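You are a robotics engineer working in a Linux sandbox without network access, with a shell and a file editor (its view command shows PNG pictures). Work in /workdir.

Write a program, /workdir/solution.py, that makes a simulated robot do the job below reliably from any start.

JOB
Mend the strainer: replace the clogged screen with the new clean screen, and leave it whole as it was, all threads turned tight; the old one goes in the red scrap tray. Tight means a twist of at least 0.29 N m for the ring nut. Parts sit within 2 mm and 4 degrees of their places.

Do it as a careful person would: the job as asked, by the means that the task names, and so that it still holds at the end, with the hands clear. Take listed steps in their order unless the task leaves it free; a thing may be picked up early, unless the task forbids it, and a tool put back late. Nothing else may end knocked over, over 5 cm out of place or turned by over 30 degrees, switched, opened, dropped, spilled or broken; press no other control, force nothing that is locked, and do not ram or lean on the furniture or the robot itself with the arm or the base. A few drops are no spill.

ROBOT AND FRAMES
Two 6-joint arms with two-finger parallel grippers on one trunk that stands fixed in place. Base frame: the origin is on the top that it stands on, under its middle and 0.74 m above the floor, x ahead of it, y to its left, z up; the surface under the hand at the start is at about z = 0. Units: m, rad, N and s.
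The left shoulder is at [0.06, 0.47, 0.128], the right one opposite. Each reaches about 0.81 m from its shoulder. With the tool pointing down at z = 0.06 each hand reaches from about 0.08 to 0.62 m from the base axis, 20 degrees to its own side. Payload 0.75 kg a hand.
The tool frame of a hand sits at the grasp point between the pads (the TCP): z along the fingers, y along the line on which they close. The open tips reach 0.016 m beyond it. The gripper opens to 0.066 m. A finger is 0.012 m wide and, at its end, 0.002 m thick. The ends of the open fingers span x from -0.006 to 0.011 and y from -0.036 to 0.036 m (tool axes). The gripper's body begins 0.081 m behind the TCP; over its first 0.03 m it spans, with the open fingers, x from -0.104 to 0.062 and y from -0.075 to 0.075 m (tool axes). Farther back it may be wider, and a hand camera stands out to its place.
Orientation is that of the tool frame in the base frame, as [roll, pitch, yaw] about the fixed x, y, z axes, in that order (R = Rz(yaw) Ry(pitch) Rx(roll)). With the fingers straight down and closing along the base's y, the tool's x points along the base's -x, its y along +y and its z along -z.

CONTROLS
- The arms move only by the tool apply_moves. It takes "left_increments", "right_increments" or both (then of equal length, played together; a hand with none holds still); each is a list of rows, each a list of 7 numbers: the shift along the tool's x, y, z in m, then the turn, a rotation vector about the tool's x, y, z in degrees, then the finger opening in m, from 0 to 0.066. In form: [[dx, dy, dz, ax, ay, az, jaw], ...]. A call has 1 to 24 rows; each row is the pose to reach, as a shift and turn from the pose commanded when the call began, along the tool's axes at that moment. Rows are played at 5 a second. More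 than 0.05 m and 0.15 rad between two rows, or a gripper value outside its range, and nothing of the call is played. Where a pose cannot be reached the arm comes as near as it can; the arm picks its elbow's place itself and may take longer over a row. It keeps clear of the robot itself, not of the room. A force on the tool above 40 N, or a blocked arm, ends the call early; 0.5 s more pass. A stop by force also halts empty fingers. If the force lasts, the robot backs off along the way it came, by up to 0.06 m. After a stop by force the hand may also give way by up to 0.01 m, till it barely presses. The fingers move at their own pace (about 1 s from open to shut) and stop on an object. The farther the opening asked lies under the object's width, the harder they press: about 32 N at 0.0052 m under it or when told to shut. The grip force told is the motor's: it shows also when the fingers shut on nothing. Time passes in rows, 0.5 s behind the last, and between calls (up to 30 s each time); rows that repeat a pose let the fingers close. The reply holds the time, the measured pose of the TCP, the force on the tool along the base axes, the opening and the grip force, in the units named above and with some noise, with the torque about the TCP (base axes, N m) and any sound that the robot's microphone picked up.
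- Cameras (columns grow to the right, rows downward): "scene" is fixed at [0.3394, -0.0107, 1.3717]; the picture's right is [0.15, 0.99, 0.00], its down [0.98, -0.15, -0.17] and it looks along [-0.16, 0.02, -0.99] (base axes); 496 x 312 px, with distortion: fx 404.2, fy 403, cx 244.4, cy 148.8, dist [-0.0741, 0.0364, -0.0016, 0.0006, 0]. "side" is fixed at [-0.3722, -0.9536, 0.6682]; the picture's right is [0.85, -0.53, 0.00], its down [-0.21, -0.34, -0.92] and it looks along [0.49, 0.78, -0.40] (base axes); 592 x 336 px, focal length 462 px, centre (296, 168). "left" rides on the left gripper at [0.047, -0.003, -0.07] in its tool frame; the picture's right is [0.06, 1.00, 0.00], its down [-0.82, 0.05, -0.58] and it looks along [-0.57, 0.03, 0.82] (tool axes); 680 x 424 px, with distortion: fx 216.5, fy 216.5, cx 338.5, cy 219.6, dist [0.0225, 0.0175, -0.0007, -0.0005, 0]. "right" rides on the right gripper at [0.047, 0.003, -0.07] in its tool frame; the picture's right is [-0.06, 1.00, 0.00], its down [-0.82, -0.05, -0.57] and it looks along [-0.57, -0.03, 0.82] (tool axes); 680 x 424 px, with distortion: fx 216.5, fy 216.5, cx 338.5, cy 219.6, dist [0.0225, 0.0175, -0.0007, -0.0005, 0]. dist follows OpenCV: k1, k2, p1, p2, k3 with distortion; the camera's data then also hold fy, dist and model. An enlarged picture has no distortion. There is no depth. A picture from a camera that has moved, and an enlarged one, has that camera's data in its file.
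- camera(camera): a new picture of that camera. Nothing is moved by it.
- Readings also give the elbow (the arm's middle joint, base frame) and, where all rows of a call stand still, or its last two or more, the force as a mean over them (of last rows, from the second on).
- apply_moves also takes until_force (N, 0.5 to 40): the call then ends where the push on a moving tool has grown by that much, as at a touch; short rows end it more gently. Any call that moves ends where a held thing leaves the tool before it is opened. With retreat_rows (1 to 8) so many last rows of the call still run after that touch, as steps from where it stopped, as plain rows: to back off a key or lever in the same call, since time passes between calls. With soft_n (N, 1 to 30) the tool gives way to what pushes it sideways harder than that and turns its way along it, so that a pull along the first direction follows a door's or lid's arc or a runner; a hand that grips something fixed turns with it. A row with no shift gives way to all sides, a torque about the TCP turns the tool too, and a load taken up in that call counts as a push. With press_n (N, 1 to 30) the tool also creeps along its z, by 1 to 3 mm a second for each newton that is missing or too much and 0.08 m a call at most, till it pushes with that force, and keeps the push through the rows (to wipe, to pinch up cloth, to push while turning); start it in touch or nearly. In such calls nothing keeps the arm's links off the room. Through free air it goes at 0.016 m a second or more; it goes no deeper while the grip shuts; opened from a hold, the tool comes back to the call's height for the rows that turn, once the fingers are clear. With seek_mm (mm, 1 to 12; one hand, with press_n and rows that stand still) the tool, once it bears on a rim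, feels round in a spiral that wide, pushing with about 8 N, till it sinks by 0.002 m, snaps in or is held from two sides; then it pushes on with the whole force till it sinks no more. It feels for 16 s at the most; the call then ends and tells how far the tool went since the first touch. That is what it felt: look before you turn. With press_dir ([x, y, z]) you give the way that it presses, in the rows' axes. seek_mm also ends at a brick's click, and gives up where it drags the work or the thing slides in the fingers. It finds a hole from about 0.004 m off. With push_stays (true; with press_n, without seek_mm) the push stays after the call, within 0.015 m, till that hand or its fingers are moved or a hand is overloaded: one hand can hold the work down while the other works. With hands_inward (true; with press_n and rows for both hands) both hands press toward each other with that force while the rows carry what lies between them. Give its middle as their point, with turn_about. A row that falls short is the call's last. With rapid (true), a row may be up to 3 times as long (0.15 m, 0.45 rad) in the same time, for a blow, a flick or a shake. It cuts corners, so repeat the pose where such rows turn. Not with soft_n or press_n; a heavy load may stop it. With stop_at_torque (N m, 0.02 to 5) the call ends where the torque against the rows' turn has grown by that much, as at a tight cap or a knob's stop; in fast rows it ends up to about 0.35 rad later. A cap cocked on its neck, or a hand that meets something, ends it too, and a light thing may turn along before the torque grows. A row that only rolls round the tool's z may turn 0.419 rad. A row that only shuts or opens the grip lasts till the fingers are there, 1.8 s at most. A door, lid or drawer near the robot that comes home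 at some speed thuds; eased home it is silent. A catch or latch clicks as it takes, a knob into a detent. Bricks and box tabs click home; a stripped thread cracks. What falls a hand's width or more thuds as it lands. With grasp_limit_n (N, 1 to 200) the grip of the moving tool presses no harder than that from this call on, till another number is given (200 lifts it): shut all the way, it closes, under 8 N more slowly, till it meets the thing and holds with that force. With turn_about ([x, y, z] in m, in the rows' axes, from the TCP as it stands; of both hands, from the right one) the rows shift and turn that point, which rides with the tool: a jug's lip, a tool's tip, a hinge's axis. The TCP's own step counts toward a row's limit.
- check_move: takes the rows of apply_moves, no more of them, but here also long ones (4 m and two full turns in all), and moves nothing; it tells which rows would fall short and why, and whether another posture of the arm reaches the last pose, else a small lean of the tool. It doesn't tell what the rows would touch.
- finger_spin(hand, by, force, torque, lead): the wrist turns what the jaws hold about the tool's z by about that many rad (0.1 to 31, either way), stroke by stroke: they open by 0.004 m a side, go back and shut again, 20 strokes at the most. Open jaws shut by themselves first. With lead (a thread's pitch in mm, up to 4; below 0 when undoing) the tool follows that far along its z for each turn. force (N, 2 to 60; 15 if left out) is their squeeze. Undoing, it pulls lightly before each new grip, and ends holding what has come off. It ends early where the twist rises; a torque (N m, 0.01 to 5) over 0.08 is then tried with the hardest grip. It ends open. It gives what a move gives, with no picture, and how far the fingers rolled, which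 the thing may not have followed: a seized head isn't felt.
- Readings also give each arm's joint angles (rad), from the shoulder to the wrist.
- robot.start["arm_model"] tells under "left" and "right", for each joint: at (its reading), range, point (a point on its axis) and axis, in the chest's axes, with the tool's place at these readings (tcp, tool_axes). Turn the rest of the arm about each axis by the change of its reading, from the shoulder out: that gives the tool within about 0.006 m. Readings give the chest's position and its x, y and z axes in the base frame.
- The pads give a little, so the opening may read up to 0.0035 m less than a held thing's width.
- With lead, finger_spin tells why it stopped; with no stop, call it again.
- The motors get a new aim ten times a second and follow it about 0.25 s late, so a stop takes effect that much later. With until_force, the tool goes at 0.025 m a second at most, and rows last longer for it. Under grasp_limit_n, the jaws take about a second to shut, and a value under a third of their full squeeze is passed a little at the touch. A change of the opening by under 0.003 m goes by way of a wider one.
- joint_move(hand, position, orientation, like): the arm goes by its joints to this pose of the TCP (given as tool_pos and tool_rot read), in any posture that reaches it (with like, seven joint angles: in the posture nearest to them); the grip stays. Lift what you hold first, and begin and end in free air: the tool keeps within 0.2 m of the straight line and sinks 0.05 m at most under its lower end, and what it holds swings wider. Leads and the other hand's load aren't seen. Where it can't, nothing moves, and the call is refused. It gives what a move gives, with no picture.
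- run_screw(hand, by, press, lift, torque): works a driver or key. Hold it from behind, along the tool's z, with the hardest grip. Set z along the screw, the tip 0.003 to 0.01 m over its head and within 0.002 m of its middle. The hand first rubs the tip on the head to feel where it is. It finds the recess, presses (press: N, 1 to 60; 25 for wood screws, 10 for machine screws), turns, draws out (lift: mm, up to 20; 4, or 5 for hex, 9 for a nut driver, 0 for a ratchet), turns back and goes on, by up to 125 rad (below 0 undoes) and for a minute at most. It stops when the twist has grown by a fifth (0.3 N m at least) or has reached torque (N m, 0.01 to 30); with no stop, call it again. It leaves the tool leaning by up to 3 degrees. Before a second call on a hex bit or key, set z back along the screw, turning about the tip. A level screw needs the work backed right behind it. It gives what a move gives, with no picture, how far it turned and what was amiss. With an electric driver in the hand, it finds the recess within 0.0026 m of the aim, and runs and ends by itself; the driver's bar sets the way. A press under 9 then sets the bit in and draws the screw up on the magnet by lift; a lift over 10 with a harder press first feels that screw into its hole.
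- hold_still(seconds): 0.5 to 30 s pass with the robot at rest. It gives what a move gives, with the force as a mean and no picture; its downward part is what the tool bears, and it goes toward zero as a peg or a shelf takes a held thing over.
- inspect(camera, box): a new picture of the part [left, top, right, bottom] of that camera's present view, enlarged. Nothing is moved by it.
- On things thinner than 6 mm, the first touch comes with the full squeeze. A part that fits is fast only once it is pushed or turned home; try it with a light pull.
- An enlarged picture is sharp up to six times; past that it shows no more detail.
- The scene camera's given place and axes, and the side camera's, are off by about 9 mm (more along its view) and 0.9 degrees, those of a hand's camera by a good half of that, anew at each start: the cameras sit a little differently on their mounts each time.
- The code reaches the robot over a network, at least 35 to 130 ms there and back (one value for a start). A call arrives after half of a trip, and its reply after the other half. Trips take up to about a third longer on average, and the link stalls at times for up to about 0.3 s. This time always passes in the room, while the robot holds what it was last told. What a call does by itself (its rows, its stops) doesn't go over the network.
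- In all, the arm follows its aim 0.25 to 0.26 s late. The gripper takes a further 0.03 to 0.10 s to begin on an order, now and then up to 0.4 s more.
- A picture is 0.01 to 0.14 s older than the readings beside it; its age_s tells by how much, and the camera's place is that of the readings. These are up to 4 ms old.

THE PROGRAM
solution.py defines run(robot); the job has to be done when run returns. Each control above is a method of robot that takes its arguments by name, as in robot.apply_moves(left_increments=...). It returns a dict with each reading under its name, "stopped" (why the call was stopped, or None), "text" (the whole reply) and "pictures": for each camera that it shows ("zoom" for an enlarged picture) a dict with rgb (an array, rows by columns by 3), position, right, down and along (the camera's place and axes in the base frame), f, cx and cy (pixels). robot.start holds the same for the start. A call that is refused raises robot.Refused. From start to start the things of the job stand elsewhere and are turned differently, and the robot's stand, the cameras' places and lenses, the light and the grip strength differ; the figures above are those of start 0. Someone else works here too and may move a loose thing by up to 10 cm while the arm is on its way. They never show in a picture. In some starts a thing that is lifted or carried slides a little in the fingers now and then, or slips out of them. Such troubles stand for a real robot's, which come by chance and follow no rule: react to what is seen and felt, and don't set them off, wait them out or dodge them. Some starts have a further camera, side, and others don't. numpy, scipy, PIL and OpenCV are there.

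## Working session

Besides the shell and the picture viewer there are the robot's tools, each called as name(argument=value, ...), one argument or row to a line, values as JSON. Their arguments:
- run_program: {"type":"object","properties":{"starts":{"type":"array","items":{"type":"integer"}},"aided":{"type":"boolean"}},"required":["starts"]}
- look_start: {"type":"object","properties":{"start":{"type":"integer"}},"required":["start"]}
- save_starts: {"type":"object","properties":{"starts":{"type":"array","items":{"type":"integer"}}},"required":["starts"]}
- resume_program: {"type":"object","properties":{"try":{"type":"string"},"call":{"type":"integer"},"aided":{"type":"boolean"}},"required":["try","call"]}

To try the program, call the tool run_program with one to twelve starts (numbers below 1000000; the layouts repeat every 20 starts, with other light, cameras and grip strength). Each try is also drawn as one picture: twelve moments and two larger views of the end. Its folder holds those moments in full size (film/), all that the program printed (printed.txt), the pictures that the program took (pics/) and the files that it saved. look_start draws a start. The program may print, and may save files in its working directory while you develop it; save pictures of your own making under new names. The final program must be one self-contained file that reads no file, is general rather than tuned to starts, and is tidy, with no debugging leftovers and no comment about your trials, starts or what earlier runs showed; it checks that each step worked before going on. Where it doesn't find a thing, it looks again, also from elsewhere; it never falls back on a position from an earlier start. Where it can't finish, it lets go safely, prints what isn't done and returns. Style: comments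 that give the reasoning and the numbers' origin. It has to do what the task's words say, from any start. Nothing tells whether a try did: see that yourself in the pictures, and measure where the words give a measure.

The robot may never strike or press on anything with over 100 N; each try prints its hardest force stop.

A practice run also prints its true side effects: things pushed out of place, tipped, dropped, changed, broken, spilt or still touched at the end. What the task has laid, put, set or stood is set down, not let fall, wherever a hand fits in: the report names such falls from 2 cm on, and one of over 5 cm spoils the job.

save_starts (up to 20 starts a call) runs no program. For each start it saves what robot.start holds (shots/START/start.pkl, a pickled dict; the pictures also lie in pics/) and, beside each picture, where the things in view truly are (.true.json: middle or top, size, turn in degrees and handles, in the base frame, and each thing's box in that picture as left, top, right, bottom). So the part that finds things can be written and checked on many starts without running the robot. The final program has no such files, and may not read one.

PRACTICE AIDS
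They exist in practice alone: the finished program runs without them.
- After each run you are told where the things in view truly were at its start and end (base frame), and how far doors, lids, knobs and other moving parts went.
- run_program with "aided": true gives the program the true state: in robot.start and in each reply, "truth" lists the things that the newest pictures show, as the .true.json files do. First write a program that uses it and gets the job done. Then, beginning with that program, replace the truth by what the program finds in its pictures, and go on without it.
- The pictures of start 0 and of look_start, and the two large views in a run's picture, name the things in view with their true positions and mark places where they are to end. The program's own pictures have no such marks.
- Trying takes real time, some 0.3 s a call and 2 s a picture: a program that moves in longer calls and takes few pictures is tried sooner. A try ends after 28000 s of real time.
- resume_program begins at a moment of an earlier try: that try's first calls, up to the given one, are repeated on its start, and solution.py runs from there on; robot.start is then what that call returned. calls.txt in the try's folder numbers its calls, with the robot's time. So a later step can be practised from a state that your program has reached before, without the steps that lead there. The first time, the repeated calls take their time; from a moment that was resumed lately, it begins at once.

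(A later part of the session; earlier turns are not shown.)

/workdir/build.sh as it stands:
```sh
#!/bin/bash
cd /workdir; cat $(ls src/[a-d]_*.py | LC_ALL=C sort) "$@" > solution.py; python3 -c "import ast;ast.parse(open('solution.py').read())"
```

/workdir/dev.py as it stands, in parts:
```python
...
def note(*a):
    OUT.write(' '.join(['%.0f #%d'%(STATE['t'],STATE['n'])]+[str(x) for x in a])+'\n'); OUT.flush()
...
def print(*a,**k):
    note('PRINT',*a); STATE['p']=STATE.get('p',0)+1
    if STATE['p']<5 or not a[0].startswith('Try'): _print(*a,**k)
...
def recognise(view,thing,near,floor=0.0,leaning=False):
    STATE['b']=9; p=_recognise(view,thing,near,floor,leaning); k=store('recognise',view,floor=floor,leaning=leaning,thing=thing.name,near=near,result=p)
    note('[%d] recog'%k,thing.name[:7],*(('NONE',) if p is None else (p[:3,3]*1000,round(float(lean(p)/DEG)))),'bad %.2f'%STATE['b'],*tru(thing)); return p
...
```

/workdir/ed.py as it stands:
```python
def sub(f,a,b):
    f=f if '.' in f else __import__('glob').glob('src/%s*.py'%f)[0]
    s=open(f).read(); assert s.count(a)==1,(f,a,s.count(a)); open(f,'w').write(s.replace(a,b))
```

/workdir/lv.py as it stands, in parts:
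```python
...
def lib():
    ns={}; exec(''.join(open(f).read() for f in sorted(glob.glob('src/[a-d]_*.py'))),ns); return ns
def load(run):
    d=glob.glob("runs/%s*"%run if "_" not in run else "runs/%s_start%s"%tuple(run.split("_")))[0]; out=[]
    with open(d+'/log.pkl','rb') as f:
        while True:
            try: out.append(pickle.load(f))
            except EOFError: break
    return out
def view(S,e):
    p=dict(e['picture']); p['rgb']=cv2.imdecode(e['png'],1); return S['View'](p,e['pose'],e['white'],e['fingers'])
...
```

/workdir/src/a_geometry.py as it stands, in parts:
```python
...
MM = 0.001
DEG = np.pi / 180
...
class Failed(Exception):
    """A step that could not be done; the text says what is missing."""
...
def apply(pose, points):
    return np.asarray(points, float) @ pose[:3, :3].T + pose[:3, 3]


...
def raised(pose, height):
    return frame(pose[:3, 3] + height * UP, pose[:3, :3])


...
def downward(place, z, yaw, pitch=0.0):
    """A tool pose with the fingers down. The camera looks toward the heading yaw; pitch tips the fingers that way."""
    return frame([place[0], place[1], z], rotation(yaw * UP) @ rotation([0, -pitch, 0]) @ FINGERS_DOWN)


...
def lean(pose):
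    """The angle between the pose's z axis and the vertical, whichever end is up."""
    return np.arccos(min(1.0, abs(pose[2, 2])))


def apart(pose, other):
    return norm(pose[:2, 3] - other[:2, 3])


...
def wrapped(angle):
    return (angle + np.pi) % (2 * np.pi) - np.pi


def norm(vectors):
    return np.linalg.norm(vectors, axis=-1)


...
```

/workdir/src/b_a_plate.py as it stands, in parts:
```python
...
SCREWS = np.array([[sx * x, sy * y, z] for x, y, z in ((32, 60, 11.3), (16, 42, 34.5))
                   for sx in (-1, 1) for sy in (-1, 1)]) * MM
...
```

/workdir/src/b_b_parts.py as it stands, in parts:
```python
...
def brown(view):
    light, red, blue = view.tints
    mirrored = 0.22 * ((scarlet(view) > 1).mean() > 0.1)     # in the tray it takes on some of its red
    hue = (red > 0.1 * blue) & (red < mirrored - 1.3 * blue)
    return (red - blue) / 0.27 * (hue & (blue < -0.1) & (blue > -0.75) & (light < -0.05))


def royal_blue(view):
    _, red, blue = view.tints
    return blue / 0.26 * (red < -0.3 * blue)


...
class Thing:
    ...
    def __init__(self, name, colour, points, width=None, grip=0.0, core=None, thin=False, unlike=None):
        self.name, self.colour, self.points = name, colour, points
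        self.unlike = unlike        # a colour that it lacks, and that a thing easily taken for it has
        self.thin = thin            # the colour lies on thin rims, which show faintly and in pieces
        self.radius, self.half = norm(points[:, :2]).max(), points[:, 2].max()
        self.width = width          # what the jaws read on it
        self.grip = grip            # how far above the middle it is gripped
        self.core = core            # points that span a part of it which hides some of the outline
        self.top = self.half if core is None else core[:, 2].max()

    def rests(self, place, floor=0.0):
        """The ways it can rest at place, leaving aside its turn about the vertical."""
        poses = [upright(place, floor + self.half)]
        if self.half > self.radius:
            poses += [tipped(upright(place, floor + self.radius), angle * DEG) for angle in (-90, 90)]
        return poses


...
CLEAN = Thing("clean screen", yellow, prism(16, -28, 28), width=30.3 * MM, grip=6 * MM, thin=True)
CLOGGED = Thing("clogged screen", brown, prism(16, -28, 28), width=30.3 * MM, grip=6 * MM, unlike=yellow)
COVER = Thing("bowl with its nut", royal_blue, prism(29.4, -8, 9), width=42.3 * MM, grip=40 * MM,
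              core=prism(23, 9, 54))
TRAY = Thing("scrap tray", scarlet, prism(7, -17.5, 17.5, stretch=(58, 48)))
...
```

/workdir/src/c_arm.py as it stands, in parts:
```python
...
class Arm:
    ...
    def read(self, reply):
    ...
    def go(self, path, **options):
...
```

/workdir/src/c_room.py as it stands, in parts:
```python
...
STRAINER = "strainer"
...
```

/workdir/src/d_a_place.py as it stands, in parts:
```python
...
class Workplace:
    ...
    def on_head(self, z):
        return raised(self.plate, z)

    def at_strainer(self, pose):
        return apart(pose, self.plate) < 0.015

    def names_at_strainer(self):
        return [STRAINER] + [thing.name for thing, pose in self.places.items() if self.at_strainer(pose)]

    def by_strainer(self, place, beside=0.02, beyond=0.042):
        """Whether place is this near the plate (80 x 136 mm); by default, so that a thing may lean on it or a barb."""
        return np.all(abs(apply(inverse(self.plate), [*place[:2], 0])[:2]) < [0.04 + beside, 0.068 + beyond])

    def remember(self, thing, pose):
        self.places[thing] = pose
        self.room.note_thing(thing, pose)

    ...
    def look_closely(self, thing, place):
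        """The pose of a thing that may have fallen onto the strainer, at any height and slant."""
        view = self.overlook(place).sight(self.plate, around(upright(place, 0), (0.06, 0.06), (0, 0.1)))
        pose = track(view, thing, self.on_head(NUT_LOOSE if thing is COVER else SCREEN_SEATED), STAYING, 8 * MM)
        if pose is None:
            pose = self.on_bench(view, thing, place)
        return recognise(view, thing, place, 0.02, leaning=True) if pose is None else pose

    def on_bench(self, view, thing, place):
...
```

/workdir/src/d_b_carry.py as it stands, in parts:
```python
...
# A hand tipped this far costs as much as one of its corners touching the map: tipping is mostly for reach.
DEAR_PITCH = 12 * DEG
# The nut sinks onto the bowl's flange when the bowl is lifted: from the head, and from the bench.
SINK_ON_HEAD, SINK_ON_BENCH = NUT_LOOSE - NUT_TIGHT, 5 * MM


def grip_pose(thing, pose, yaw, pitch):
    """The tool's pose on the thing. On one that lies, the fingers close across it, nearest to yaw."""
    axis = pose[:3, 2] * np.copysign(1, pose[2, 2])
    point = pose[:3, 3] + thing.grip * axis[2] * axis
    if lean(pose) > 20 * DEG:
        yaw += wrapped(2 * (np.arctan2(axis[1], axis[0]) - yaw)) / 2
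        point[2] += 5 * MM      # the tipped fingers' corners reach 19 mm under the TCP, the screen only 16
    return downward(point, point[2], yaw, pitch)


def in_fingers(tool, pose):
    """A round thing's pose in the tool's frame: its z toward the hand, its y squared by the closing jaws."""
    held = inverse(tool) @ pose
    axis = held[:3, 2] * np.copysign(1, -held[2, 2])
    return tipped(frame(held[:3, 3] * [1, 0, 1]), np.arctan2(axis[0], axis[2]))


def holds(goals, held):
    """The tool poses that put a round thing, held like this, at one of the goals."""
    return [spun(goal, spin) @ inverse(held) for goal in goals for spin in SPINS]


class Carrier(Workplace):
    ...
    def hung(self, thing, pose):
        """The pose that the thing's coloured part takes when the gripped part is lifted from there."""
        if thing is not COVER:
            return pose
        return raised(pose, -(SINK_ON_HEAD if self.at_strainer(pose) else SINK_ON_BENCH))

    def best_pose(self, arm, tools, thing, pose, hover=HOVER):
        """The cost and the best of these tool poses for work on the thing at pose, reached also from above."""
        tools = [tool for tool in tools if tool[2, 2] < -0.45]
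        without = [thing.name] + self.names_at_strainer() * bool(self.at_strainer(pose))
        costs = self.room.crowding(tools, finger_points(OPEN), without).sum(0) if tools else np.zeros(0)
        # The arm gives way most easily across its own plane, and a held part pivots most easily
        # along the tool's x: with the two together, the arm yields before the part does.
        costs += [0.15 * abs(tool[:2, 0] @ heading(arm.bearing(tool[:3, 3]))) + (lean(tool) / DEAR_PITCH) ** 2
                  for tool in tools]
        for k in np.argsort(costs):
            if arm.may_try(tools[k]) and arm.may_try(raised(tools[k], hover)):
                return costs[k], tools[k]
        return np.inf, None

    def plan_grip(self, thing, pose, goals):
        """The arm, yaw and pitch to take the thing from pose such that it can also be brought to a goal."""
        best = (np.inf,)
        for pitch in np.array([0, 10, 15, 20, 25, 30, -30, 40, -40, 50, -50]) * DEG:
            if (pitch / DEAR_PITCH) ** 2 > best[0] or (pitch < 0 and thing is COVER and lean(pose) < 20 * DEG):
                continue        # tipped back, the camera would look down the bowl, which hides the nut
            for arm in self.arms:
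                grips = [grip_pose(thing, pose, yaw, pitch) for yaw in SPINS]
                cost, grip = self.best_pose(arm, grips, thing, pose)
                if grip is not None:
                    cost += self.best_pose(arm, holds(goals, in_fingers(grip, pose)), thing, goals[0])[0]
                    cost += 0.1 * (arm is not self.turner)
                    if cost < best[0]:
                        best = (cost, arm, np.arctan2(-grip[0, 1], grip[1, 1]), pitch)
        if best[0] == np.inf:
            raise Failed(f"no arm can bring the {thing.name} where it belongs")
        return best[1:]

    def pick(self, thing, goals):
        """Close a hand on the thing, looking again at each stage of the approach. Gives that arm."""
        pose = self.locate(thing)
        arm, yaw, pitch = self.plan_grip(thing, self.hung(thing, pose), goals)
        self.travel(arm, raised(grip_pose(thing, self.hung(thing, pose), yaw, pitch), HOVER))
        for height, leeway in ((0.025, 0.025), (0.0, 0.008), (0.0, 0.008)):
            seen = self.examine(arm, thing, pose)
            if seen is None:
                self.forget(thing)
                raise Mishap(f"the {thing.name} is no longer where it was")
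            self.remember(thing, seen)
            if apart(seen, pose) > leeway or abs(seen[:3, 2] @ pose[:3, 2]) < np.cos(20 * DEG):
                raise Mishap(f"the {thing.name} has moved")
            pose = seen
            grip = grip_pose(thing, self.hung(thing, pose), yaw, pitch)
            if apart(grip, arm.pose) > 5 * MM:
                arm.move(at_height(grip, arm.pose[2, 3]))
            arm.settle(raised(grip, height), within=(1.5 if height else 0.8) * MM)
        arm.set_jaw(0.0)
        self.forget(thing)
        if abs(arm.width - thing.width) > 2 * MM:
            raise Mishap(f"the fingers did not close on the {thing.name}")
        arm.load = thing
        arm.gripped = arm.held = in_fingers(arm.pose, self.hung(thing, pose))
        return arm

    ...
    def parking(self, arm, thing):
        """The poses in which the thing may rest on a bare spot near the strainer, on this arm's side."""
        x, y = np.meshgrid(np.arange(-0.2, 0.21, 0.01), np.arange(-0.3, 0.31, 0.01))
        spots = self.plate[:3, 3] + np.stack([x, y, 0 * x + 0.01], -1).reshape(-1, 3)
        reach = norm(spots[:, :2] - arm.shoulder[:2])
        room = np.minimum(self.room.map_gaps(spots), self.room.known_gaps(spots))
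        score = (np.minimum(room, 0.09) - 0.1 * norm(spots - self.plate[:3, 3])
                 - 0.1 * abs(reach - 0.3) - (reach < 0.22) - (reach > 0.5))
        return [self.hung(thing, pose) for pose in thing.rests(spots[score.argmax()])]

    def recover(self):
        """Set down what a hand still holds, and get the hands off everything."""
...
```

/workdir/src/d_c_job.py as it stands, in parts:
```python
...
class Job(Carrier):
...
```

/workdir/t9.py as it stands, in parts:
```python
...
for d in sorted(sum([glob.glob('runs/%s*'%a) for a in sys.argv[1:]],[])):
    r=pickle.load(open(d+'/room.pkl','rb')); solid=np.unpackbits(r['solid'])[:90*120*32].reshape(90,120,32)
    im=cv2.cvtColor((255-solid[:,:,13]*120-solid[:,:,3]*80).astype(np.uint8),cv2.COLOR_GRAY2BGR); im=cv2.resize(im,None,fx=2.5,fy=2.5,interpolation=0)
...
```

```bash
cd /workdir && python3 - <<'E'
from ed import sub
sub('b_b','''def royal_blue(view):''','''def golden(view):
    """The clean screen's yellow and the barbs' brass: brown in the shade, but here and there too bright for it."""
    light, red, blue = view.tints
    return -blue / 0.35 * ((light > blue) & (red < -blue))


def royal_blue(view):''')
sub('b_b','unlike=yellow','unlike=golden')
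sub('b_b',"        self.unlike = unlike        # a colour that it lacks, and that a thing easily taken for it has\n","        self.unlike = unlike        # a colour that it lacks, and that things easily taken for it have\n")
sub('b_b','.mean() > 0.1\n    return seen','.mean() > 0.06\n    return seen')
sub('d_a','''        return recognise(view, thing, place, 0.02, leaning=True) if pose is None else pose
''','''        if pose is None:
            pose = recognise(view, thing, place, 0.02, leaning=True)
        return None if pose is None or apply(pose, thing.points)[:, 2].min() < -6 * MM else pose
''')
sub('d_b','''def grip_pose(thing, pose, yaw, pitch):
    """The tool's pose on the thing. On one that lies, the fingers close across it, nearest to yaw."""
    axis = pose[:3, 2] * np.copysign(1, pose[2, 2])
    point = pose[:3, 3] + thing.grip * axis[2] * axis
    if lean(pose) > 20 * DEG:
        yaw += wrapped(2 * (np.arctan2(axis[1], axis[0]) - yaw)) / 2
        point[2] += 5 * MM      # the tipped fingers' corners reach 19 mm under the TCP, the screen only 16
    return downward(point, point[2], yaw, pitch)


''','')
sub('d_b','''    def best_pose(self''','''    def grip_pose(self, thing, pose, yaw, pitch):
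        """The tool's pose on the thing. On one that lies, the fingers close across it, nearest to yaw."""
        axis = pose[:3, 2] * np.copysign(1, pose[2, 2])
        point = pose[:3, 3] + thing.grip * axis[2] * axis
        if lean(pose) > 20 * DEG:
            yaw += wrapped(2 * (np.arctan2(axis[1], axis[0]) - yaw)) / 2
            # The fingers' corners have to stay above the bench, or above the plate where it is that near.
            floor = SCREWS[0, 2] if self.by_strainer(point, 0.038, 0.038) else 3 * MM
            point[2] = max(point[2], floor + (16 * np.cos(pitch) + 9 * abs(np.sin(pitch))) * MM)
        return downward(point, point[2], yaw, pitch)

    def best_pose(self''')
s=open('src/d_b_carry.py').read()
s=s.replace('[grip_pose(','[self.grip_pose(').replace('raised(grip_pose(','raised(self.grip_pose(').replace('grip = grip_pose(','grip = self.grip_pose(')
open('src/d_b_carry.py','w').write(s)
sub('d_b','''                    cost += self.best_pose(arm, holds(goals, in_fingers(grip, pose)), thing, goals[0])[0]
''','''                    cost += min(RELAY, self.best_pose(arm, holds(goals, in_fingers(grip, pose)), thing, goals[0])[0])
''')
sub('d_b','''DEAR_PITCH = 12 * DEG
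''','''DEAR_PITCH = 12 * DEG
RELAY = 15                      # the cost of a grip that serves only to put the thing where the other arm gets it
''')
sub('d_b','''            raise Failed(f"no arm can bring the {thing.name} where it belongs")''','''            raise Failed(f"no arm can reach the {thing.name}")''')
sub('d_b','''        """The poses in which the thing may rest on a bare spot near the strainer, on this arm's side."""''','''        """The poses in which the thing may rest on a bare spot near the strainer; a screen, in both arms' reach."""''')
sub('d_b','''(reach < 0.22) - (reach > 0.5))
''','''(reach < 0.22) - (reach > 0.5))
        for other in self.arms if thing is not COVER else ():
            score -= 0.3 * np.maximum(0, norm(spots[:, :2] - other.shoulder[:2]) - 0.55)
''')
E
grep -n "RELAY" src/*.py
```

```text
src/d_b_carry.py:9:RELAY = 15                      # the cost of a grip that serves only to put the thing where the other arm gets it
src/d_b_carry.py:70:                    cost += min(RELAY, self.best_pose(arm, holds(goals, in_fingers(grip, pose)), thing, goals[0])[0])
```

```bash
cd /workdir && python3 - <<'E'
from ed import sub
sub('d_b','''RELAY = 15                      # the cost of a grip that serves only to put the thing where the other arm gets it
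''','''# A grip that cannot deliver still serves to put the thing down in the open, where a better one is
# to be had. That is a last resort: it costs twice as much as standing a lying screen up in one go.
RELAY = 60
''')
sub('d_b','else 3 * MM\n','else 4 * MM\n')
E
cat > plan.py <<'E'
PLAN={7:dict(scrap_clogged=('travel',.15),seat_clean=('travel',.8)),
4:dict(scrap_clogged=('travel',.1),seat_clean=('travel',.2)),
19:dict(scrap_clogged=('travel',.4),seat_clean=('travel',.3)),
0:dict(scrap_clogged=('travel',.05),seat_clean=('travel',.9)),
5:dict(scrap_clogged=('travel',.2),seat_clean=('travel',.7)),
9:dict(scrap_clogged=('travel',.3),seat_clean=('travel',.6)),
11:dict(scrap_clogged=('travel',.1),seat_clean=('travel',.85)),
18:dict(scrap_clogged=('travel',.12),seat_clean=('travel',.75)),
}
def _skip(j): note('SKIP cover'); j.tight=True
Job.put_cover_on=_skip
E
./build.sh dev.py drop.py plan.py
```

```text
(no output)
```

run_program(
  starts=[7,4,19,0,5,9,11,18],
  aided=true,
)

```text
start 7: the program ran to its end; ended at 1287 s after 725 calls; force stops 0; side effects: none; picture: runs/029_start7/film.png
truly, at the start (base frame, m): clean screen middle [0.15, -0.126, 0.028], turned -91.0 degrees; strainer bowl middle [0.2, 0.08, 0.071], turned -90.0 degrees; ring nut middle [0.2, 0.08, 0.046], turned -90.0 degrees; clogged screen middle [0.2, 0.08, 0.066], turned -90.0 degrees; red scrap tray top [0.35, -0.21, 0.004], turned -93.0 degrees; leaflet middle [0.413, 0.121, 0.133], turned -95.0 degrees; scrap tray middle [0.35, -0.21, 0.018], turned -93.0 degrees; descaler tub middle [0.585, -0.165, 0.048], turned -99.0 degrees; spring tub middle [0.51, -0.37, 0.03], turned -106.0 degrees; sealant bottle middle [0.445, 0.44, 0.051], turned -77.0 degrees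; oil bottle middle [0.57, 0.395, 0.061], turned -79.0 degrees; gaskets carton middle [0.605, -0.29, 0.025], turned -93.0 degrees; washer tub middle [0.495, -0.46, 0.022], turned -109.0 degrees
truly, at the end (base frame, m): clean screen middle [0.15, -0.126, 0.028], turned -91.0 degrees; strainer bowl middle [0.07, 0.169, 0.029], turned -104.0 degrees; ring nut middle [0.071, 0.17, 0.009], turned 164.0 degrees; clogged screen middle [0.101, 0.08, 0.028], turned 135.0 degrees; red scrap tray top [0.35, -0.21, 0.004], turned -93.0 degrees; scrap tray middle [0.35, -0.21, 0.018], turned -93.0 degrees; leaflet middle [0.413, 0.121, 0.133], turned -95.0 degrees; sealant bottle middle [0.445, 0.44, 0.051], turned -77.0 degrees; spring tub middle [0.51, -0.37, 0.03], turned -106.0 degrees; o-ring tub middle [0.44, 0.525, 0.028], turned -74.0 degrees; washer tub middle [0.495, -0.46, 0.022], turned -109.0 degrees
Trying again: the left arm cannot put the clogged screen down as it is held.
Trying again: the left arm cannot put the clogged screen down as it is held.
Trying again: the left arm cannot put the clogged screen down as it is held.
Trying again: the left arm cannot put the clogged screen down as it is held.
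Stopped, as too many mishaps. Not done: the clogged screen is not in the tray; the clean screen is not known to be seated; the ring nut has not been tightened on it.

start 4: the program ran to its end; ended at 1209 s after 720 calls; force stops 0; side effects: none; picture: runs/029_start4/film.png
truly, at the start (base frame, m): clean screen middle [0.155, -0.116, 0.028], turned 64.0 degrees; strainer bowl middle [0.2, 0.08, 0.071], turned -90.0 degrees; ring nut middle [0.2, 0.08, 0.046], turned -90.0 degrees; clogged screen middle [0.2, 0.08, 0.066], turned -90.0 degrees; red scrap tray top [0.35, -0.21, 0.004], turned -93.0 degrees; leaflet middle [0.483, 0.119, 0.133], turned -88.0 degrees; scrap tray middle [0.35, -0.21, 0.018], turned -93.0 degrees; descaler tub middle [0.585, -0.165, 0.048], turned -99.0 degrees; spring tub middle [0.51, -0.37, 0.03], turned -106.0 degrees; gaskets carton middle [0.605, -0.29, 0.025], turned -93.0 degrees; washer tub middle [0.495, -0.46, 0.022], turned -109.0 degrees; sealant bottle middle [0.445, 0.44, 0.051], turned -77.0 degrees; oil bottle middle [0.57, 0.395, 0.061], turned -79.0 degrees; hose tails carton middle [0.6, -0.44, 0.03], turned -86.0 degrees
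truly, at the end (base frame, m): clean screen middle [0.155, -0.116, 0.028], turned 64.0 degrees; strainer bowl middle [0.08, 0.177, 0.029], turned 76.0 degrees; ring nut middle [0.08, 0.177, 0.009], turned -16.0 degrees; clogged screen middle [0.1, 0.074, 0.028], turned -75.0 degrees; red scrap tray top [0.35, -0.21, 0.004], turned -93.0 degrees; scrap tray middle [0.35, -0.21, 0.018], turned -93.0 degrees; sealant bottle middle [0.445, 0.44, 0.051], turned -77.0 degrees; leaflet middle [0.483, 0.119, 0.133], turned -88.0 degrees; spring tub middle [0.51, -0.37, 0.03], turned -106.0 degrees; o-ring tub middle [0.44, 0.525, 0.028], turned -74.0 degrees; washer tub middle [0.495, -0.46, 0.022], turned -109.0 degrees
Trying again: the left arm cannot put the clogged screen down as it is held.
Trying again: the clogged screen is no longer where it was.
Trying again: the left arm cannot put the clogged screen down as it is held.
Trying again: the left arm cannot put the clogged screen down as it is held.
Stopped, as too many mishaps. Not done: the clogged screen is not in the tray; the clean screen is not known to be seated; the ring nut has not been tightened on it.

start 19: the program ran to its end; ended at 1283 s after 714 calls; force stops 0; side effects: none; picture: runs/029_start19/film.png
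truly, at the start (base frame, m): clean screen middle [0.211, -0.177, 0.028], turned -130.0 degrees; strainer bowl middle [0.3, 0.08, 0.071], turned -90.0 degrees; ring nut middle [0.3, 0.08, 0.046], turned -90.0 degrees; clogged screen middle [0.3, 0.08, 0.066], turned -90.0 degrees; red scrap tray top [0.45, -0.21, 0.004], turned -93.0 degrees; scrap tray middle [0.45, -0.21, 0.018], turned -93.0 degrees; leaflet middle [0.594, 0.128, 0.133], turned -91.0 degrees; spring tub middle [0.61, -0.37, 0.03], turned -106.0 degrees; descaler tub middle [0.685, -0.165, 0.048], turned -99.0 degrees; sealant bottle middle [0.545, 0.44, 0.051], turned -77.0 degrees
truly, at the end (base frame, m): clean screen middle [0.211, -0.177, 0.028], turned -130.0 degrees; strainer bowl middle [0.192, 0.202, 0.029], turned -91.0 degrees; ring nut middle [0.192, 0.203, 0.009], turned 180.0 degrees; clogged screen middle [0.169, 0.059, 0.028], turned 90.0 degrees; red scrap tray top [0.45, -0.21, 0.004], turned -93.0 degrees; scrap tray middle [0.45, -0.21, 0.018], turned -93.0 degrees
Trying again: the left arm cannot put the clogged screen down as it is held.
Trying again: the left arm cannot put the clogged screen down as it is held.
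Trying again: the left arm cannot put the clogged screen down as it is held.
Trying again: the clogged screen is no longer where it was.
Stopped, as too many mishaps. Not done: the clogged screen is not in the tray; the clean screen is not known to be seated; the ring nut has not been tightened on it.

start 0: the program ran to its end; ended at 1312 s after 715 calls; force stops 0; side effects: none; picture: runs/029_start0/film.png
truly, at the start (base frame, m): clean screen middle [0.196, -0.054, 0.028], turned -141.0 degrees; strainer bowl middle [0.2, 0.08, 0.071], turned -90.0 degrees; ring nut middle [0.2, 0.08, 0.046], turned -90.0 degrees; clogged screen middle [0.2, 0.08, 0.066], turned -90.0 degrees; red scrap tray top [0.35, -0.21, 0.004], turned -93.0 degrees; leaflet middle [0.398, 0.099, 0.133], turned -89.0 degrees; scrap tray middle [0.35, -0.21, 0.018], turned -93.0 degrees; descaler tub middle [0.585, -0.165, 0.048], turned -99.0 degrees; spring tub middle [0.51, -0.37, 0.03], turned -106.0 degrees; sealant bottle middle [0.445, 0.44, 0.051], turned -77.0 degrees
truly, at the end (base frame, m): clean screen middle [0.196, -0.054, 0.028], turned -141.0 degrees; strainer bowl middle [0.08, 0.176, 0.029], turned -104.0 degrees; ring nut middle [0.079, 0.177, 0.009], turned 158.0 degrees; clogged screen middle [0.1, 0.088, 0.028], turned 122.0 degrees; red scrap tray top [0.35, -0.21, 0.004], turned -93.0 degrees; scrap tray middle [0.35, -0.21, 0.018], turned -93.0 degrees; leaflet middle [0.398, 0.099, 0.133], turned -89.0 degrees; sealant bottle middle [0.445, 0.44, 0.051], turned -77.0 degrees; spring tub middle [0.51, -0.37, 0.03], turned -106.0 degrees; o-ring tub middle [0.44, 0.525, 0.028], turned -74.0 degrees; washer tub middle [0.495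, -0.46, 0.022], turned -109.0 degrees; oil bottle middle [0.57, 0.395, 0.061], turned -79.0 degrees
Trying again: the left arm cannot put the clogged screen down as it is held.
Trying again: the left arm cannot put the clogged screen down as it is held.
Trying again: the left arm cannot put the clogged screen down as it is held.
Trying again: the left arm cannot put the clogged screen down as it is held.
Stopped, as too many mishaps. Not done: the clogged screen is not in the tray; the clean screen is not known to be seated; the ring nut has not been tightened on it.

start 5: the program ran to its end; ended at 1274 s after 722 calls; force stops 0; side effects: none; picture: runs/029_start5/film.png
truly, at the start (base frame, m): clean screen middle [0.117, -0.081, 0.028], turned -134.0 degrees; strainer bowl middle [0.2, 0.03, 0.071], turned -90.0 degrees; ring nut middle [0.2, 0.03, 0.046], turned -90.0 degrees; clogged screen middle [0.2, 0.03, 0.066], turned -90.0 degrees; red scrap tray top [0.35, -0.26, 0.004], turned -93.0 degrees; leaflet middle [0.355, 0.079, 0.133], turned -88.0 degrees; scrap tray middle [0.35, -0.26, 0.018], turned -93.0 degrees; descaler tub middle [0.585, -0.215, 0.048], turned -99.0 degrees; spring tub middle [0.51, -0.42, 0.03], turned -106.0 degrees; gaskets carton middle [0.605, -0.34, 0.025], turned -93.0 degrees; sealant bottle middle [0.445, 0.39, 0.051], turned -77.0 degrees; washer tub middle [0.495, -0.51, 0.022], turned -109.0 degrees; oil bottle middle [0.57, 0.345, 0.061], turned -79.0 degrees; hose tails carton middle [0.6, -0.49, 0.03], turned -86.0 degrees
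truly, at the end (base frame, m): clean screen middle [0.117, -0.081, 0.028], turned -134.0 degrees; strainer bowl middle [0.118, 0.177, 0.029], turned -71.0 degrees; ring nut middle [0.118, 0.178, 0.009], turned -163.0 degrees; clogged screen middle [-0.003, 0.156, 0.028], turned 74.0 degrees; red scrap tray top [0.35, -0.26, 0.004], turned -93.0 degrees; scrap tray middle [0.35, -0.26, 0.018], turned -93.0 degrees; leaflet middle [0.355, 0.079, 0.133], turned -88.0 degrees; sealant bottle middle [0.445, 0.39, 0.051], turned -77.0 degrees; o-ring tub middle [0.44, 0.475, 0.028], turned -74.0 degrees; spring tub middle [0.51, -0.42, 0.03], turned -106.0 degrees
Trying again: the left arm cannot put the clogged screen down as it is held.
Trying again: the left arm cannot put the clogged screen down as it is held.
Trying again: the left arm cannot put the clogged screen down as it is held.
Trying again: the left arm cannot put the clogged screen down as it is held.
Stopped, as too many mishaps. Not done: the clogged screen is not in the tray; the clean screen is not known to be seated; the ring nut has not been tightened on it.

start 9: the program ran to its end; ended at 1350 s after 751 calls; force stops 0; side effects: none; picture: runs/029_start9/film.png
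truly, at the start (base frame, m): clean screen middle [0.047, 0.092, 0.028], turned -39.0 degrees; strainer bowl middle [0.2, 0.08, 0.071], turned -90.0 degrees; ring nut middle [0.2, 0.08, 0.046], turned -90.0 degrees; clogged screen middle [0.2, 0.08, 0.066], turned -90.0 degrees; red scrap tray top [0.35, -0.21, 0.004], turned -93.0 degrees; leaflet middle [0.385, 0.132, 0.133], turned -100.0 degrees; scrap tray middle [0.35, -0.21, 0.018], turned -93.0 degrees; descaler tub middle [0.585, -0.165, 0.048], turned -99.0 degrees; sealant bottle middle [0.445, 0.44, 0.051], turned -77.0 degrees; spring tub middle [0.51, -0.37, 0.03], turned -106.0 degrees; gaskets carton middle [0.605, -0.29, 0.025], turned -93.0 degrees; oil bottle middle [0.57, 0.395, 0.061], turned -79.0 degrees; o-ring tub middle [0.44, 0.525, 0.028], turned -74.0 degrees; washer tub middle [0.495, -0.46, 0.022], turned -109.0 degrees
truly, at the end (base frame, m): clean screen middle [0.047, 0.092, 0.028], turned -39.0 degrees; strainer bowl middle [0.089, 0.196, 0.029], turned 90.0 degrees; ring nut middle [0.088, 0.197, 0.009], turned -3.0 degrees; clogged screen middle [0.111, 0.055, 0.028], turned 119.0 degrees; red scrap tray top [0.35, -0.21, 0.004], turned -93.0 degrees; leaflet middle [0.385, 0.132, 0.133], turned -100.0 degrees; scrap tray middle [0.35, -0.21, 0.018], turned -93.0 degrees; spring tub middle [0.51, -0.37, 0.03], turned -106.0 degrees; o-ring tub middle [0.44, 0.525, 0.028], turned -74.0 degrees; washer tub middle [0.495, -0.46, 0.022], turned -109.0 degrees
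Trying again: the left arm cannot put the clogged screen down as it is held.
Trying again: the left arm cannot put the clogged screen down as it is held.
Trying again: the left arm cannot put the clogged screen down as it is held.
Trying again: the left arm cannot put the clogged screen down as it is held.
Stopped, as too many mishaps. Not done: the clogged screen is not in the tray; the clean screen is not known to be seated; the ring nut has not been tightened on it.

start 11: the program ran to its end; ended at 1548 s after 775 calls; force stops 0; side effects: none; picture: runs/029_start11/film.png
truly, at the start (base frame, m): clean screen middle [0.174, -0.014, 0.028], turned 156.0 degrees; strainer bowl middle [0.1, 0.08, 0.071], turned -90.0 degrees; ring nut middle [0.1, 0.08, 0.046], turned -90.0 degrees; clogged screen middle [0.1, 0.08, 0.066], turned -90.0 degrees; red scrap tray top [0.124, -0.144, 0.004], turned -158.0 degrees; leaflet middle [0.318, 0.171, 0.133], turned -88.0 degrees; descaler tub middle [0.485, -0.165, 0.048], turned -99.0 degrees; scrap tray middle [0.124, -0.144, 0.018], turned -158.0 degrees; gaskets carton middle [0.505, -0.29, 0.025], turned -93.0 degrees; spring tub middle [0.41, -0.37, 0.03], turned -106.0 degrees; oil bottle middle [0.47, 0.395, 0.061], turned -79.0 degrees; sealant bottle middle [0.345, 0.44, 0.051], turned -77.0 degrees; washer tub middle [0.395, -0.46, 0.022], turned -109.0 degrees; hose tails carton middle [0.5, -0.44, 0.03], turned -86.0 degrees; o-ring tub middle [0.34, 0.525, 0.028], turned -74.0 degrees
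truly, at the end (base frame, m): clean screen middle [0.174, -0.014, 0.028], turned 156.0 degrees; strainer bowl middle [-0.019, 0.181, 0.029], turned -106.0 degrees; ring nut middle [-0.018, 0.182, 0.009], turned 163.0 degrees; clogged screen middle [-0.099, 0.102, 0.028], turned -94.0 degrees; red scrap tray top [0.124, -0.144, 0.004], turned -158.0 degrees; leaflet middle [0.318, 0.171, 0.133], turned -88.0 degrees; scrap tray middle [0.124, -0.144, 0.018], turned -158.0 degrees; spring tub middle [0.41, -0.37, 0.03], turned -106.0 degrees; o-ring tub middle [0.34, 0.525, 0.028], turned -74.0 degrees; oil bottle middle [0.47, 0.395, 0.061], turned -79.0 degrees; washer tub middle [0.395, -0.46, 0.022], turned -109.0 degrees; descaler tub middle [0.485, -0.165, 0.048], turned -99.0 degrees; gaskets carton middle [0.505, -0.29, 0.025], turned -93.0 degrees; hose tails carton middle [0.5, -0.44, 0.03], turned -86.0 degrees; grease tin middle [0.33, 0.62, 0.024], turned -71.0 degrees
Trying again: the left arm cannot put the clogged screen down as it is held.
Trying again: the left arm cannot put the clogged screen down as it is held.
Trying again: the left arm cannot put the clogged screen down as it is held.
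Trying again: the left arm cannot put the clogged screen down as it is held.
Stopped, as too many mishaps. Not done: the clogged screen is not in the tray; the clean screen is not known to be seated; the ring nut has not been tightened on it.

start 18: the program ran to its end; ended at 1334 s after 759 calls; force stops 0; side effects: none; picture: runs/029_start18/film.png
truly, at the start (base frame, m): clean screen middle [0.208, -0.108, 0.028], turned 136.0 degrees; strainer bowl middle [0.3, 0.08, 0.071], turned -90.0 degrees; ring nut middle [0.3, 0.08, 0.046], turned -90.0 degrees; clogged screen middle [0.3, 0.08, 0.066], turned -90.0 degrees; red scrap tray top [0.322, -0.131, 0.004], turned 178.0 degrees; scrap tray middle [0.322, -0.131, 0.018], turned 178.0 degrees; leaflet middle [0.524, 0.175, 0.133], turned -89.0 degrees; descaler tub middle [0.685, -0.165, 0.048], turned -99.0 degrees; sealant bottle middle [0.545, 0.44, 0.051], turned -77.0 degrees; spring tub middle [0.61, -0.37, 0.03], turned -106.0 degrees
truly, at the end (base frame, m): clean screen middle [0.208, -0.108, 0.028], turned 136.0 degrees; strainer bowl middle [0.192, 0.198, 0.029], turned -90.0 degrees; ring nut middle [0.192, 0.199, 0.009], turned 180.0 degrees; clogged screen middle [0.169, 0.067, 0.028], turned 60.0 degrees; red scrap tray top [0.322, -0.131, 0.004], turned 178.0 degrees; scrap tray middle [0.322, -0.131, 0.018], turned 178.0 degrees; leaflet middle [0.524, 0.175, 0.133], turned -89.0 degrees
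Trying again: the left arm cannot put the clogged screen down as it is held.
Trying again: the left arm cannot put the clogged screen down as it is held.
Trying again: the left arm cannot put the clogged screen down as it is held.
Trying again: the left arm cannot put the clogged screen down as it is held.
Stopped, as too many mishaps. Not done: the clogged screen is not in the tray; the clean screen is not known to be seated; the ring nut has not been tightened on it.
```

```bash
cd /workdir && cat > t19.py <<'E'
"""t19.py RUN: planning costs offline"""
import lv,glob,sys,pickle,numpy as np
S=lv.lib(); globals().update(S)
for d in sorted(sum([glob.glob('runs/%s_*'%a) for a in sys.argv[1:]],[])):
    s=int(d.split('start')[1]); L=lv.load(d[5:].replace('start',''))
    class R: start=pickle.load(open('shots/%d/start.pkl'%(s%20),'rb'))
    j=Job(R); r=pickle.load(open(d+'/room.pkl','rb')); j.room.solid=np.unpackbits(r['solid'])[:j.room.solid.size].reshape(j.room.solid.shape)>0
    j.plate=L[-1]['plate']; j.turner=j.arms[0]; j.room.posts={STRAINER:r['posts'][STRAINER]}
    first=lambda n:[e['result'] for e in L if e.get('thing')==n and e['tag']=='recognise' and e['result'] is not None][0]
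    j.remember(TRAY,first('scrap tray')); j.remember(CLEAN,first('clean screen')); j.remember(CLOGGED,j.on_head(.066)); j.remember(COVER,j.on_head(.055))
    out=[]
    def plan(t,goals):
        p=j.hung(t,j.places[t]); arm,yaw,pitch=j.plan_grip(t,p,goals); g=j.grip_pose(t,p,yaw,pitch)
        out.append('%s %s p%.0f %.1f+%.1f'%(t.name[:5],arm.side[0],pitch/DEG,j.best_pose(arm,[g],t,p)[0],j.best_pose(arm,holds(goals,in_fingers(g,p)),t,goals[0])[0]))
        j.remember(t,goals[0])
    plan(COVER,j.parking(j.turner,COVER)); plan(CLOGGED,CLOGGED.rests(j.places[TRAY][:3,3],.004)); plan(CLEAN,[j.on_head(.066)]); plan(COVER,[j.on_head(.046)])
    print(d[5:],' | '.join(out))
E
sed -i 's/^RELAY = 60/RELAY = 1e5/' src/d_b_carry.py; python3 t19.py 025 029
```

```text
025_start30 bowl  l p0 0.0+0.0 | clogg r p15 1.7+127.4 | clean l p0 1.8+0.0 | bowl  l p0 0.0+0.0
025_start33 bowl  l p0 0.1+0.0 | clogg r p10 0.8+119.4 | clean r p0 0.1+0.0 | bowl  l p0 0.0+0.1
025_start34 bowl  l p0 2.2+0.0 | clogg r p10 6.5+119.2 | clean l p0 0.8+2.2 | bowl  l p0 0.0+2.2
025_start35 bowl  l p0 0.0+0.0 | clogg r p10 0.8+122.2 | clean l p0 0.1+0.0 | bowl  l p0 0.0+0.0
025_start36 bowl  l p0 0.0+0.0 | clogg r p10 0.8+120.5 | clean l p10 0.7+0.7 | bowl  l p0 0.0+0.0
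025_start37 bowl  l p0 0.0+0.0 | clogg r p20 2.9+129.1 | clean l p0 0.0+0.0 | bowl  l p0 0.0+0.0
029_start0 bowl  l p0 0.0+0.0 | clogg r p10 1.1+121.8 | clean l p10 1.2+1.0 | bowl  l p0 0.0+0.0
029_start11 bowl  l p0 0.0+0.0 | clogg r p10 0.9+141.8 | clean l p0 0.8+0.0 | bowl  l p0 0.0+0.0
029_start18 bowl  l p0 0.0+0.0 | clogg r p-30 6.4+128.1 | clean l p20 2.9+2.7 | bowl  l p0 0.0+0.0
029_start19 bowl  l p0 0.0+0.0 | clogg r p-40 11.2+120.6 | clean r p25 4.3+4.2 | bowl  l p0 0.0+0.0
029_start4 bowl  l p0 0.0+0.0 | clogg r p10 0.8+115.2 | clean r p10 0.7+0.8 | bowl  l p0 0.0+0.0
029_start5 bowl  l p0 5.7+0.0 | clogg r p10 9.6+118.2 | clean r p0 0.0+5.5 | bowl  l p0 0.0+5.7
029_start7 bowl  l p0 0.0+0.0 | clogg r p15 1.7+122.0 | clean r p15 1.6+1.8 | bowl  l p0 0.0+0.0
029_start9 bowl  l p0 1.4+0.0 | clogg r p10 5.2+123.2 | clean l p0 2.2+1.5 | bowl  l p0 0.0+1.4
```

```bash
cd /workdir && sed -i 's/^RELAY = 1e5/RELAY = 60/' src/d_b_carry.py && python3 - <<'E'
from ed import sub
sub('d_a','''    def names_at_strainer(self):
        return [STRAINER] + [thing.name for thing, pose in self.places.items() if self.at_strainer(pose)]
''','''    def names_at(self, place):
        """What stands right at this pose: a hand that works there has to come close to it."""
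        names = [thing.name for thing, pose in self.places.items() if apart(pose, place) < 0.015]
        return names + [STRAINER] if self.at_strainer(place) else names
''')
sub('d_b','''        without = [thing.name] + self.names_at_strainer() * bool(self.at_strainer(pose))
''','''        without = [thing.name] + self.names_at(pose)
''')
sub('d_c','self.names_at_strainer()','self.names_at(self.plate)')
E
python3 t19.py 021 022 025 029
```

```text
021_start12 bowl  l p0 0.0+0.0 | clogg r p25 4.5+4.3 | clean l p0 0.0+0.0 | bowl  l p0 0.0+0.0
021_start14 bowl  l p0 3.3+0.0 | clogg r p15 5.9+1.6 | clean l p0 1.5+3.1 | bowl  l p0 0.0+3.2
021_start15 bowl  l p0 0.0+0.0 | clogg r p10 0.8+0.7 | clean l p0 0.1+0.0 | bowl  l p0 0.0+0.0
021_start16 bowl  l p0 0.0+0.0 | clogg r p10 0.8+0.7 | clean l p10 0.7+0.7 | bowl  l p0 0.0+0.0
021_start17 bowl  l p0 0.0+0.0 | clogg l p25 4.3+4.5 | clean l p0 0.0+0.0 | bowl  l p0 0.0+0.0
021_start3 bowl  l p0 0.0+0.0 | clogg r p0 0.0+0.0 | clean r p0 0.0+0.0 | bowl  l p0 0.0+0.0
022_start18 bowl  l p0 0.0+0.0 | clogg r p20 2.9+2.8 | clean l p20 2.9+2.7 | bowl  l p0 0.0+0.0
022_start19 bowl  l p0 0.0+0.0 | clogg r p25 4.5+4.3 | clean r p25 4.3+4.3 | bowl  l p0 0.0+0.0
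022_start20 bowl  l p0 0.0+0.0 | clogg r p10 1.1+1.1 | clean l p10 1.3+1.0 | bowl  l p0 0.0+0.0
022_start21 bowl  l p0 0.3+0.0 | clogg r p15 2.7+1.6 | clean l p0 1.4+0.4 | bowl  l p0 0.0+0.3
022_start22 bowl  l p0 0.0+0.0 | clogg r p15 1.7+1.6 | clean l p0 1.4+0.0 | bowl  l p0 0.0+0.0
022_start23 bowl  l p0 0.0+0.0 | clogg r p0 0.0+0.0 | clean r p0 0.0+0.0 | bowl  l p0 0.0+0.0
022_start24 bowl  l p0 0.0+0.0 | clogg r p10 0.8+0.7 | clean r p10 0.7+0.9 | bowl  l p0 0.0+0.0
022_start25 bowl  l p0 5.5+0.0 | clogg r p0 5.6+0.0 | clean r p0 0.0+6.0 | bowl  l p0 0.0+5.5
022_start26 bowl  l p0 0.0+0.0 | clogg r p15 1.7+1.6 | clean l p0 2.8+0.0 | bowl  l p0 0.0+0.0
022_start27 bowl  l p0 0.0+0.0 | clogg r p15 1.7+1.6 | clean r p15 1.6+1.6 | bowl  l p0 0.0+0.0
022_start28 bowl  l p0 1.4+0.0 | clogg r p10 4.4+0.7 | clean l p0 1.0+1.4 | bowl  l p0 0.0+1.3
022_start29 bowl  l p0 0.0+0.0 | clogg r p10 1.2+0.7 | clean l p0 1.6+0.1 | bowl  l p0 0.0+0.0
025_start30 bowl  l p0 0.0+0.0 | clogg r p15 1.7+1.6 | clean l p0 1.8+0.0 | bowl  l p0 0.0+0.0
025_start33 bowl  l p0 0.1+0.0 | clogg r p0 0.0+0.0 | clean r p0 0.1+0.0 | bowl  l p0 0.0+0.1
025_start34 bowl  l p0 2.2+0.0 | clogg r p15 4.8+1.6 | clean l p0 0.8+2.2 | bowl  l p0 0.0+2.2
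025_start35 bowl  l p0 0.0+0.0 | clogg r p10 0.8+0.7 | clean l p0 0.1+0.0 | bowl  l p0 0.0+0.0
025_start36 bowl  l p0 0.0+0.0 | clogg r p10 0.8+0.7 | clean l p10 0.7+0.7 | bowl  l p0 0.0+0.0
025_start37 bowl  l p0 0.0+0.0 | clogg r p20 2.9+2.8 | clean l p0 0.0+0.0 | bowl  l p0 0.0+0.0
029_start0 bowl  l p0 0.0+0.0 | clogg r p10 1.1+0.9 | clean l p10 1.2+1.0 | bowl  l p0 0.0+0.0
029_start11 bowl  l p0 0.0+0.0 | clogg r p10 0.9+0.7 | clean l p0 0.8+0.0 | bowl  l p0 0.0+0.0
029_start18 bowl  l p0 0.0+0.0 | clogg r p25 4.5+4.4 | clean l p20 2.9+2.7 | bowl  l p0 0.0+0.0
029_start19 bowl  l p0 0.0+0.0 | clogg r p25 4.5+4.3 | clean r p25 4.3+4.2 | bowl  l p0 0.0+0.0
029_start4 bowl  l p0 0.0+0.0 | clogg r p10 0.8+0.7 | clean r p10 0.7+0.8 | bowl  l p0 0.0+0.0
029_start5 bowl  l p0 5.7+0.0 | clogg r p0 5.7+0.0 | clean r p0 0.0+5.5 | bowl  l p0 0.0+5.7
029_start7 bowl  l p0 0.0+0.0 | clogg r p15 1.7+1.6 | clean r p15 1.6+1.8 | bowl  l p0 0.0+0.0
029_start9 bowl  l p0 1.4+0.0 | clogg r p15 4.2+1.6 | clean l p0 2.2+1.5 | bowl  l p0 0.0+1.4
```

```bash
cd /workdir; ./build.sh dev.py drop.py plan.py
```

```text
(no output)
```

run_program(
  starts=[7,4],
  aided=true,
)

```text
start 7: the program ran to its end; ended at 514 s after 313 calls; force stops 0; side effects: none; picture: runs/030_start7/film.png
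truly, at the start (base frame, m): clean screen middle [0.15, -0.126, 0.028], turned -91.0 degrees; strainer bowl middle [0.2, 0.08, 0.071], turned -90.0 degrees; ring nut middle [0.2, 0.08, 0.046], turned -90.0 degrees; clogged screen middle [0.2, 0.08, 0.066], turned -90.0 degrees; red scrap tray top [0.35, -0.21, 0.004], turned -93.0 degrees; leaflet middle [0.413, 0.121, 0.133], turned -95.0 degrees; scrap tray middle [0.35, -0.21, 0.018], turned -93.0 degrees; descaler tub middle [0.585, -0.165, 0.048], turned -99.0 degrees; spring tub middle [0.51, -0.37, 0.03], turned -106.0 degrees; sealant bottle middle [0.445, 0.44, 0.051], turned -77.0 degrees; oil bottle middle [0.57, 0.395, 0.061], turned -79.0 degrees; gaskets carton middle [0.605, -0.29, 0.025], turned -93.0 degrees; washer tub middle [0.495, -0.46, 0.022], turned -109.0 degrees
truly, at the end (base frame, m): clean screen middle [0.2, 0.08, 0.066], turned -39.0 degrees; strainer bowl middle [0.071, 0.167, 0.029], turned 76.0 degrees; ring nut middle [0.071, 0.168, 0.009], turned -22.0 degrees; clogged screen middle [0.354, -0.211, 0.02], turned -135.0 degrees; red scrap tray top [0.35, -0.209, 0.004], turned -93.0 degrees; scrap tray middle [0.35, -0.209, 0.018], turned -93.0 degrees; leaflet middle [0.413, 0.121, 0.133], turned -95.0 degrees; sealant bottle middle [0.445, 0.44, 0.051], turned -77.0 degrees; o-ring tub middle [0.44, 0.525, 0.028], turned -74.0 degrees; spring tub middle [0.51, -0.37, 0.03], turned -106.0 degrees; washer tub middle [0.495, -0.46, 0.022], turned -109.0 degrees
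Trying again: the right arm was stopped: the held thing left the tool.
Trying again: the right arm was stopped: the held thing left the tool.
Done: the clean screen is in, the nut is tight and the clogged screen is in the tray.

start 4: the program ran to its end; ended at 849 s after 439 calls; force stops 0; side effects: none; picture: runs/030_start4/film.png
truly, at the start (base frame, m): clean screen middle [0.155, -0.116, 0.028], turned 64.0 degrees; strainer bowl middle [0.2, 0.08, 0.071], turned -90.0 degrees; ring nut middle [0.2, 0.08, 0.046], turned -90.0 degrees; clogged screen middle [0.2, 0.08, 0.066], turned -90.0 degrees; red scrap tray top [0.35, -0.21, 0.004], turned -93.0 degrees; leaflet middle [0.483, 0.119, 0.133], turned -88.0 degrees; scrap tray middle [0.35, -0.21, 0.018], turned -93.0 degrees; descaler tub middle [0.585, -0.165, 0.048], turned -99.0 degrees; spring tub middle [0.51, -0.37, 0.03], turned -106.0 degrees; gaskets carton middle [0.605, -0.29, 0.025], turned -93.0 degrees; washer tub middle [0.495, -0.46, 0.022], turned -109.0 degrees; sealant bottle middle [0.445, 0.44, 0.051], turned -77.0 degrees; oil bottle middle [0.57, 0.395, 0.061], turned -79.0 degrees; hose tails carton middle [0.6, -0.44, 0.03], turned -86.0 degrees
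truly, at the end (base frame, m): clean screen middle [0.155, -0.116, 0.028], turned 64.0 degrees; strainer bowl middle [0.08, 0.178, 0.029], turned -104.0 degrees; ring nut middle [0.08, 0.179, 0.009], turned 166.0 degrees; clogged screen middle [0.221, 0.077, 0.069], turned -86.0 degrees; red scrap tray top [0.35, -0.21, 0.004], turned -93.0 degrees; scrap tray middle [0.35, -0.21, 0.018], turned -93.0 degrees; sealant bottle middle [0.445, 0.44, 0.051], turned -77.0 degrees; leaflet middle [0.483, 0.119, 0.133], turned -88.0 degrees; spring tub middle [0.51, -0.37, 0.03], turned -106.0 degrees; o-ring tub middle [0.44, 0.525, 0.028], turned -74.0 degrees; washer tub middle [0.495, -0.46, 0.022], turned -109.0 degrees
Trying again: the right arm was stopped: the held thing left the tool.
Trying again: the fingers did not close on the clogged screen.
Trying again: the clogged screen is no longer where it was.
Trying again: the clogged screen is no longer where it was.
Stopped, as too many mishaps. Not done: the clogged screen is not in the tray; the clean screen is not known to be seated; the ring nut has not been tightened on it.
```

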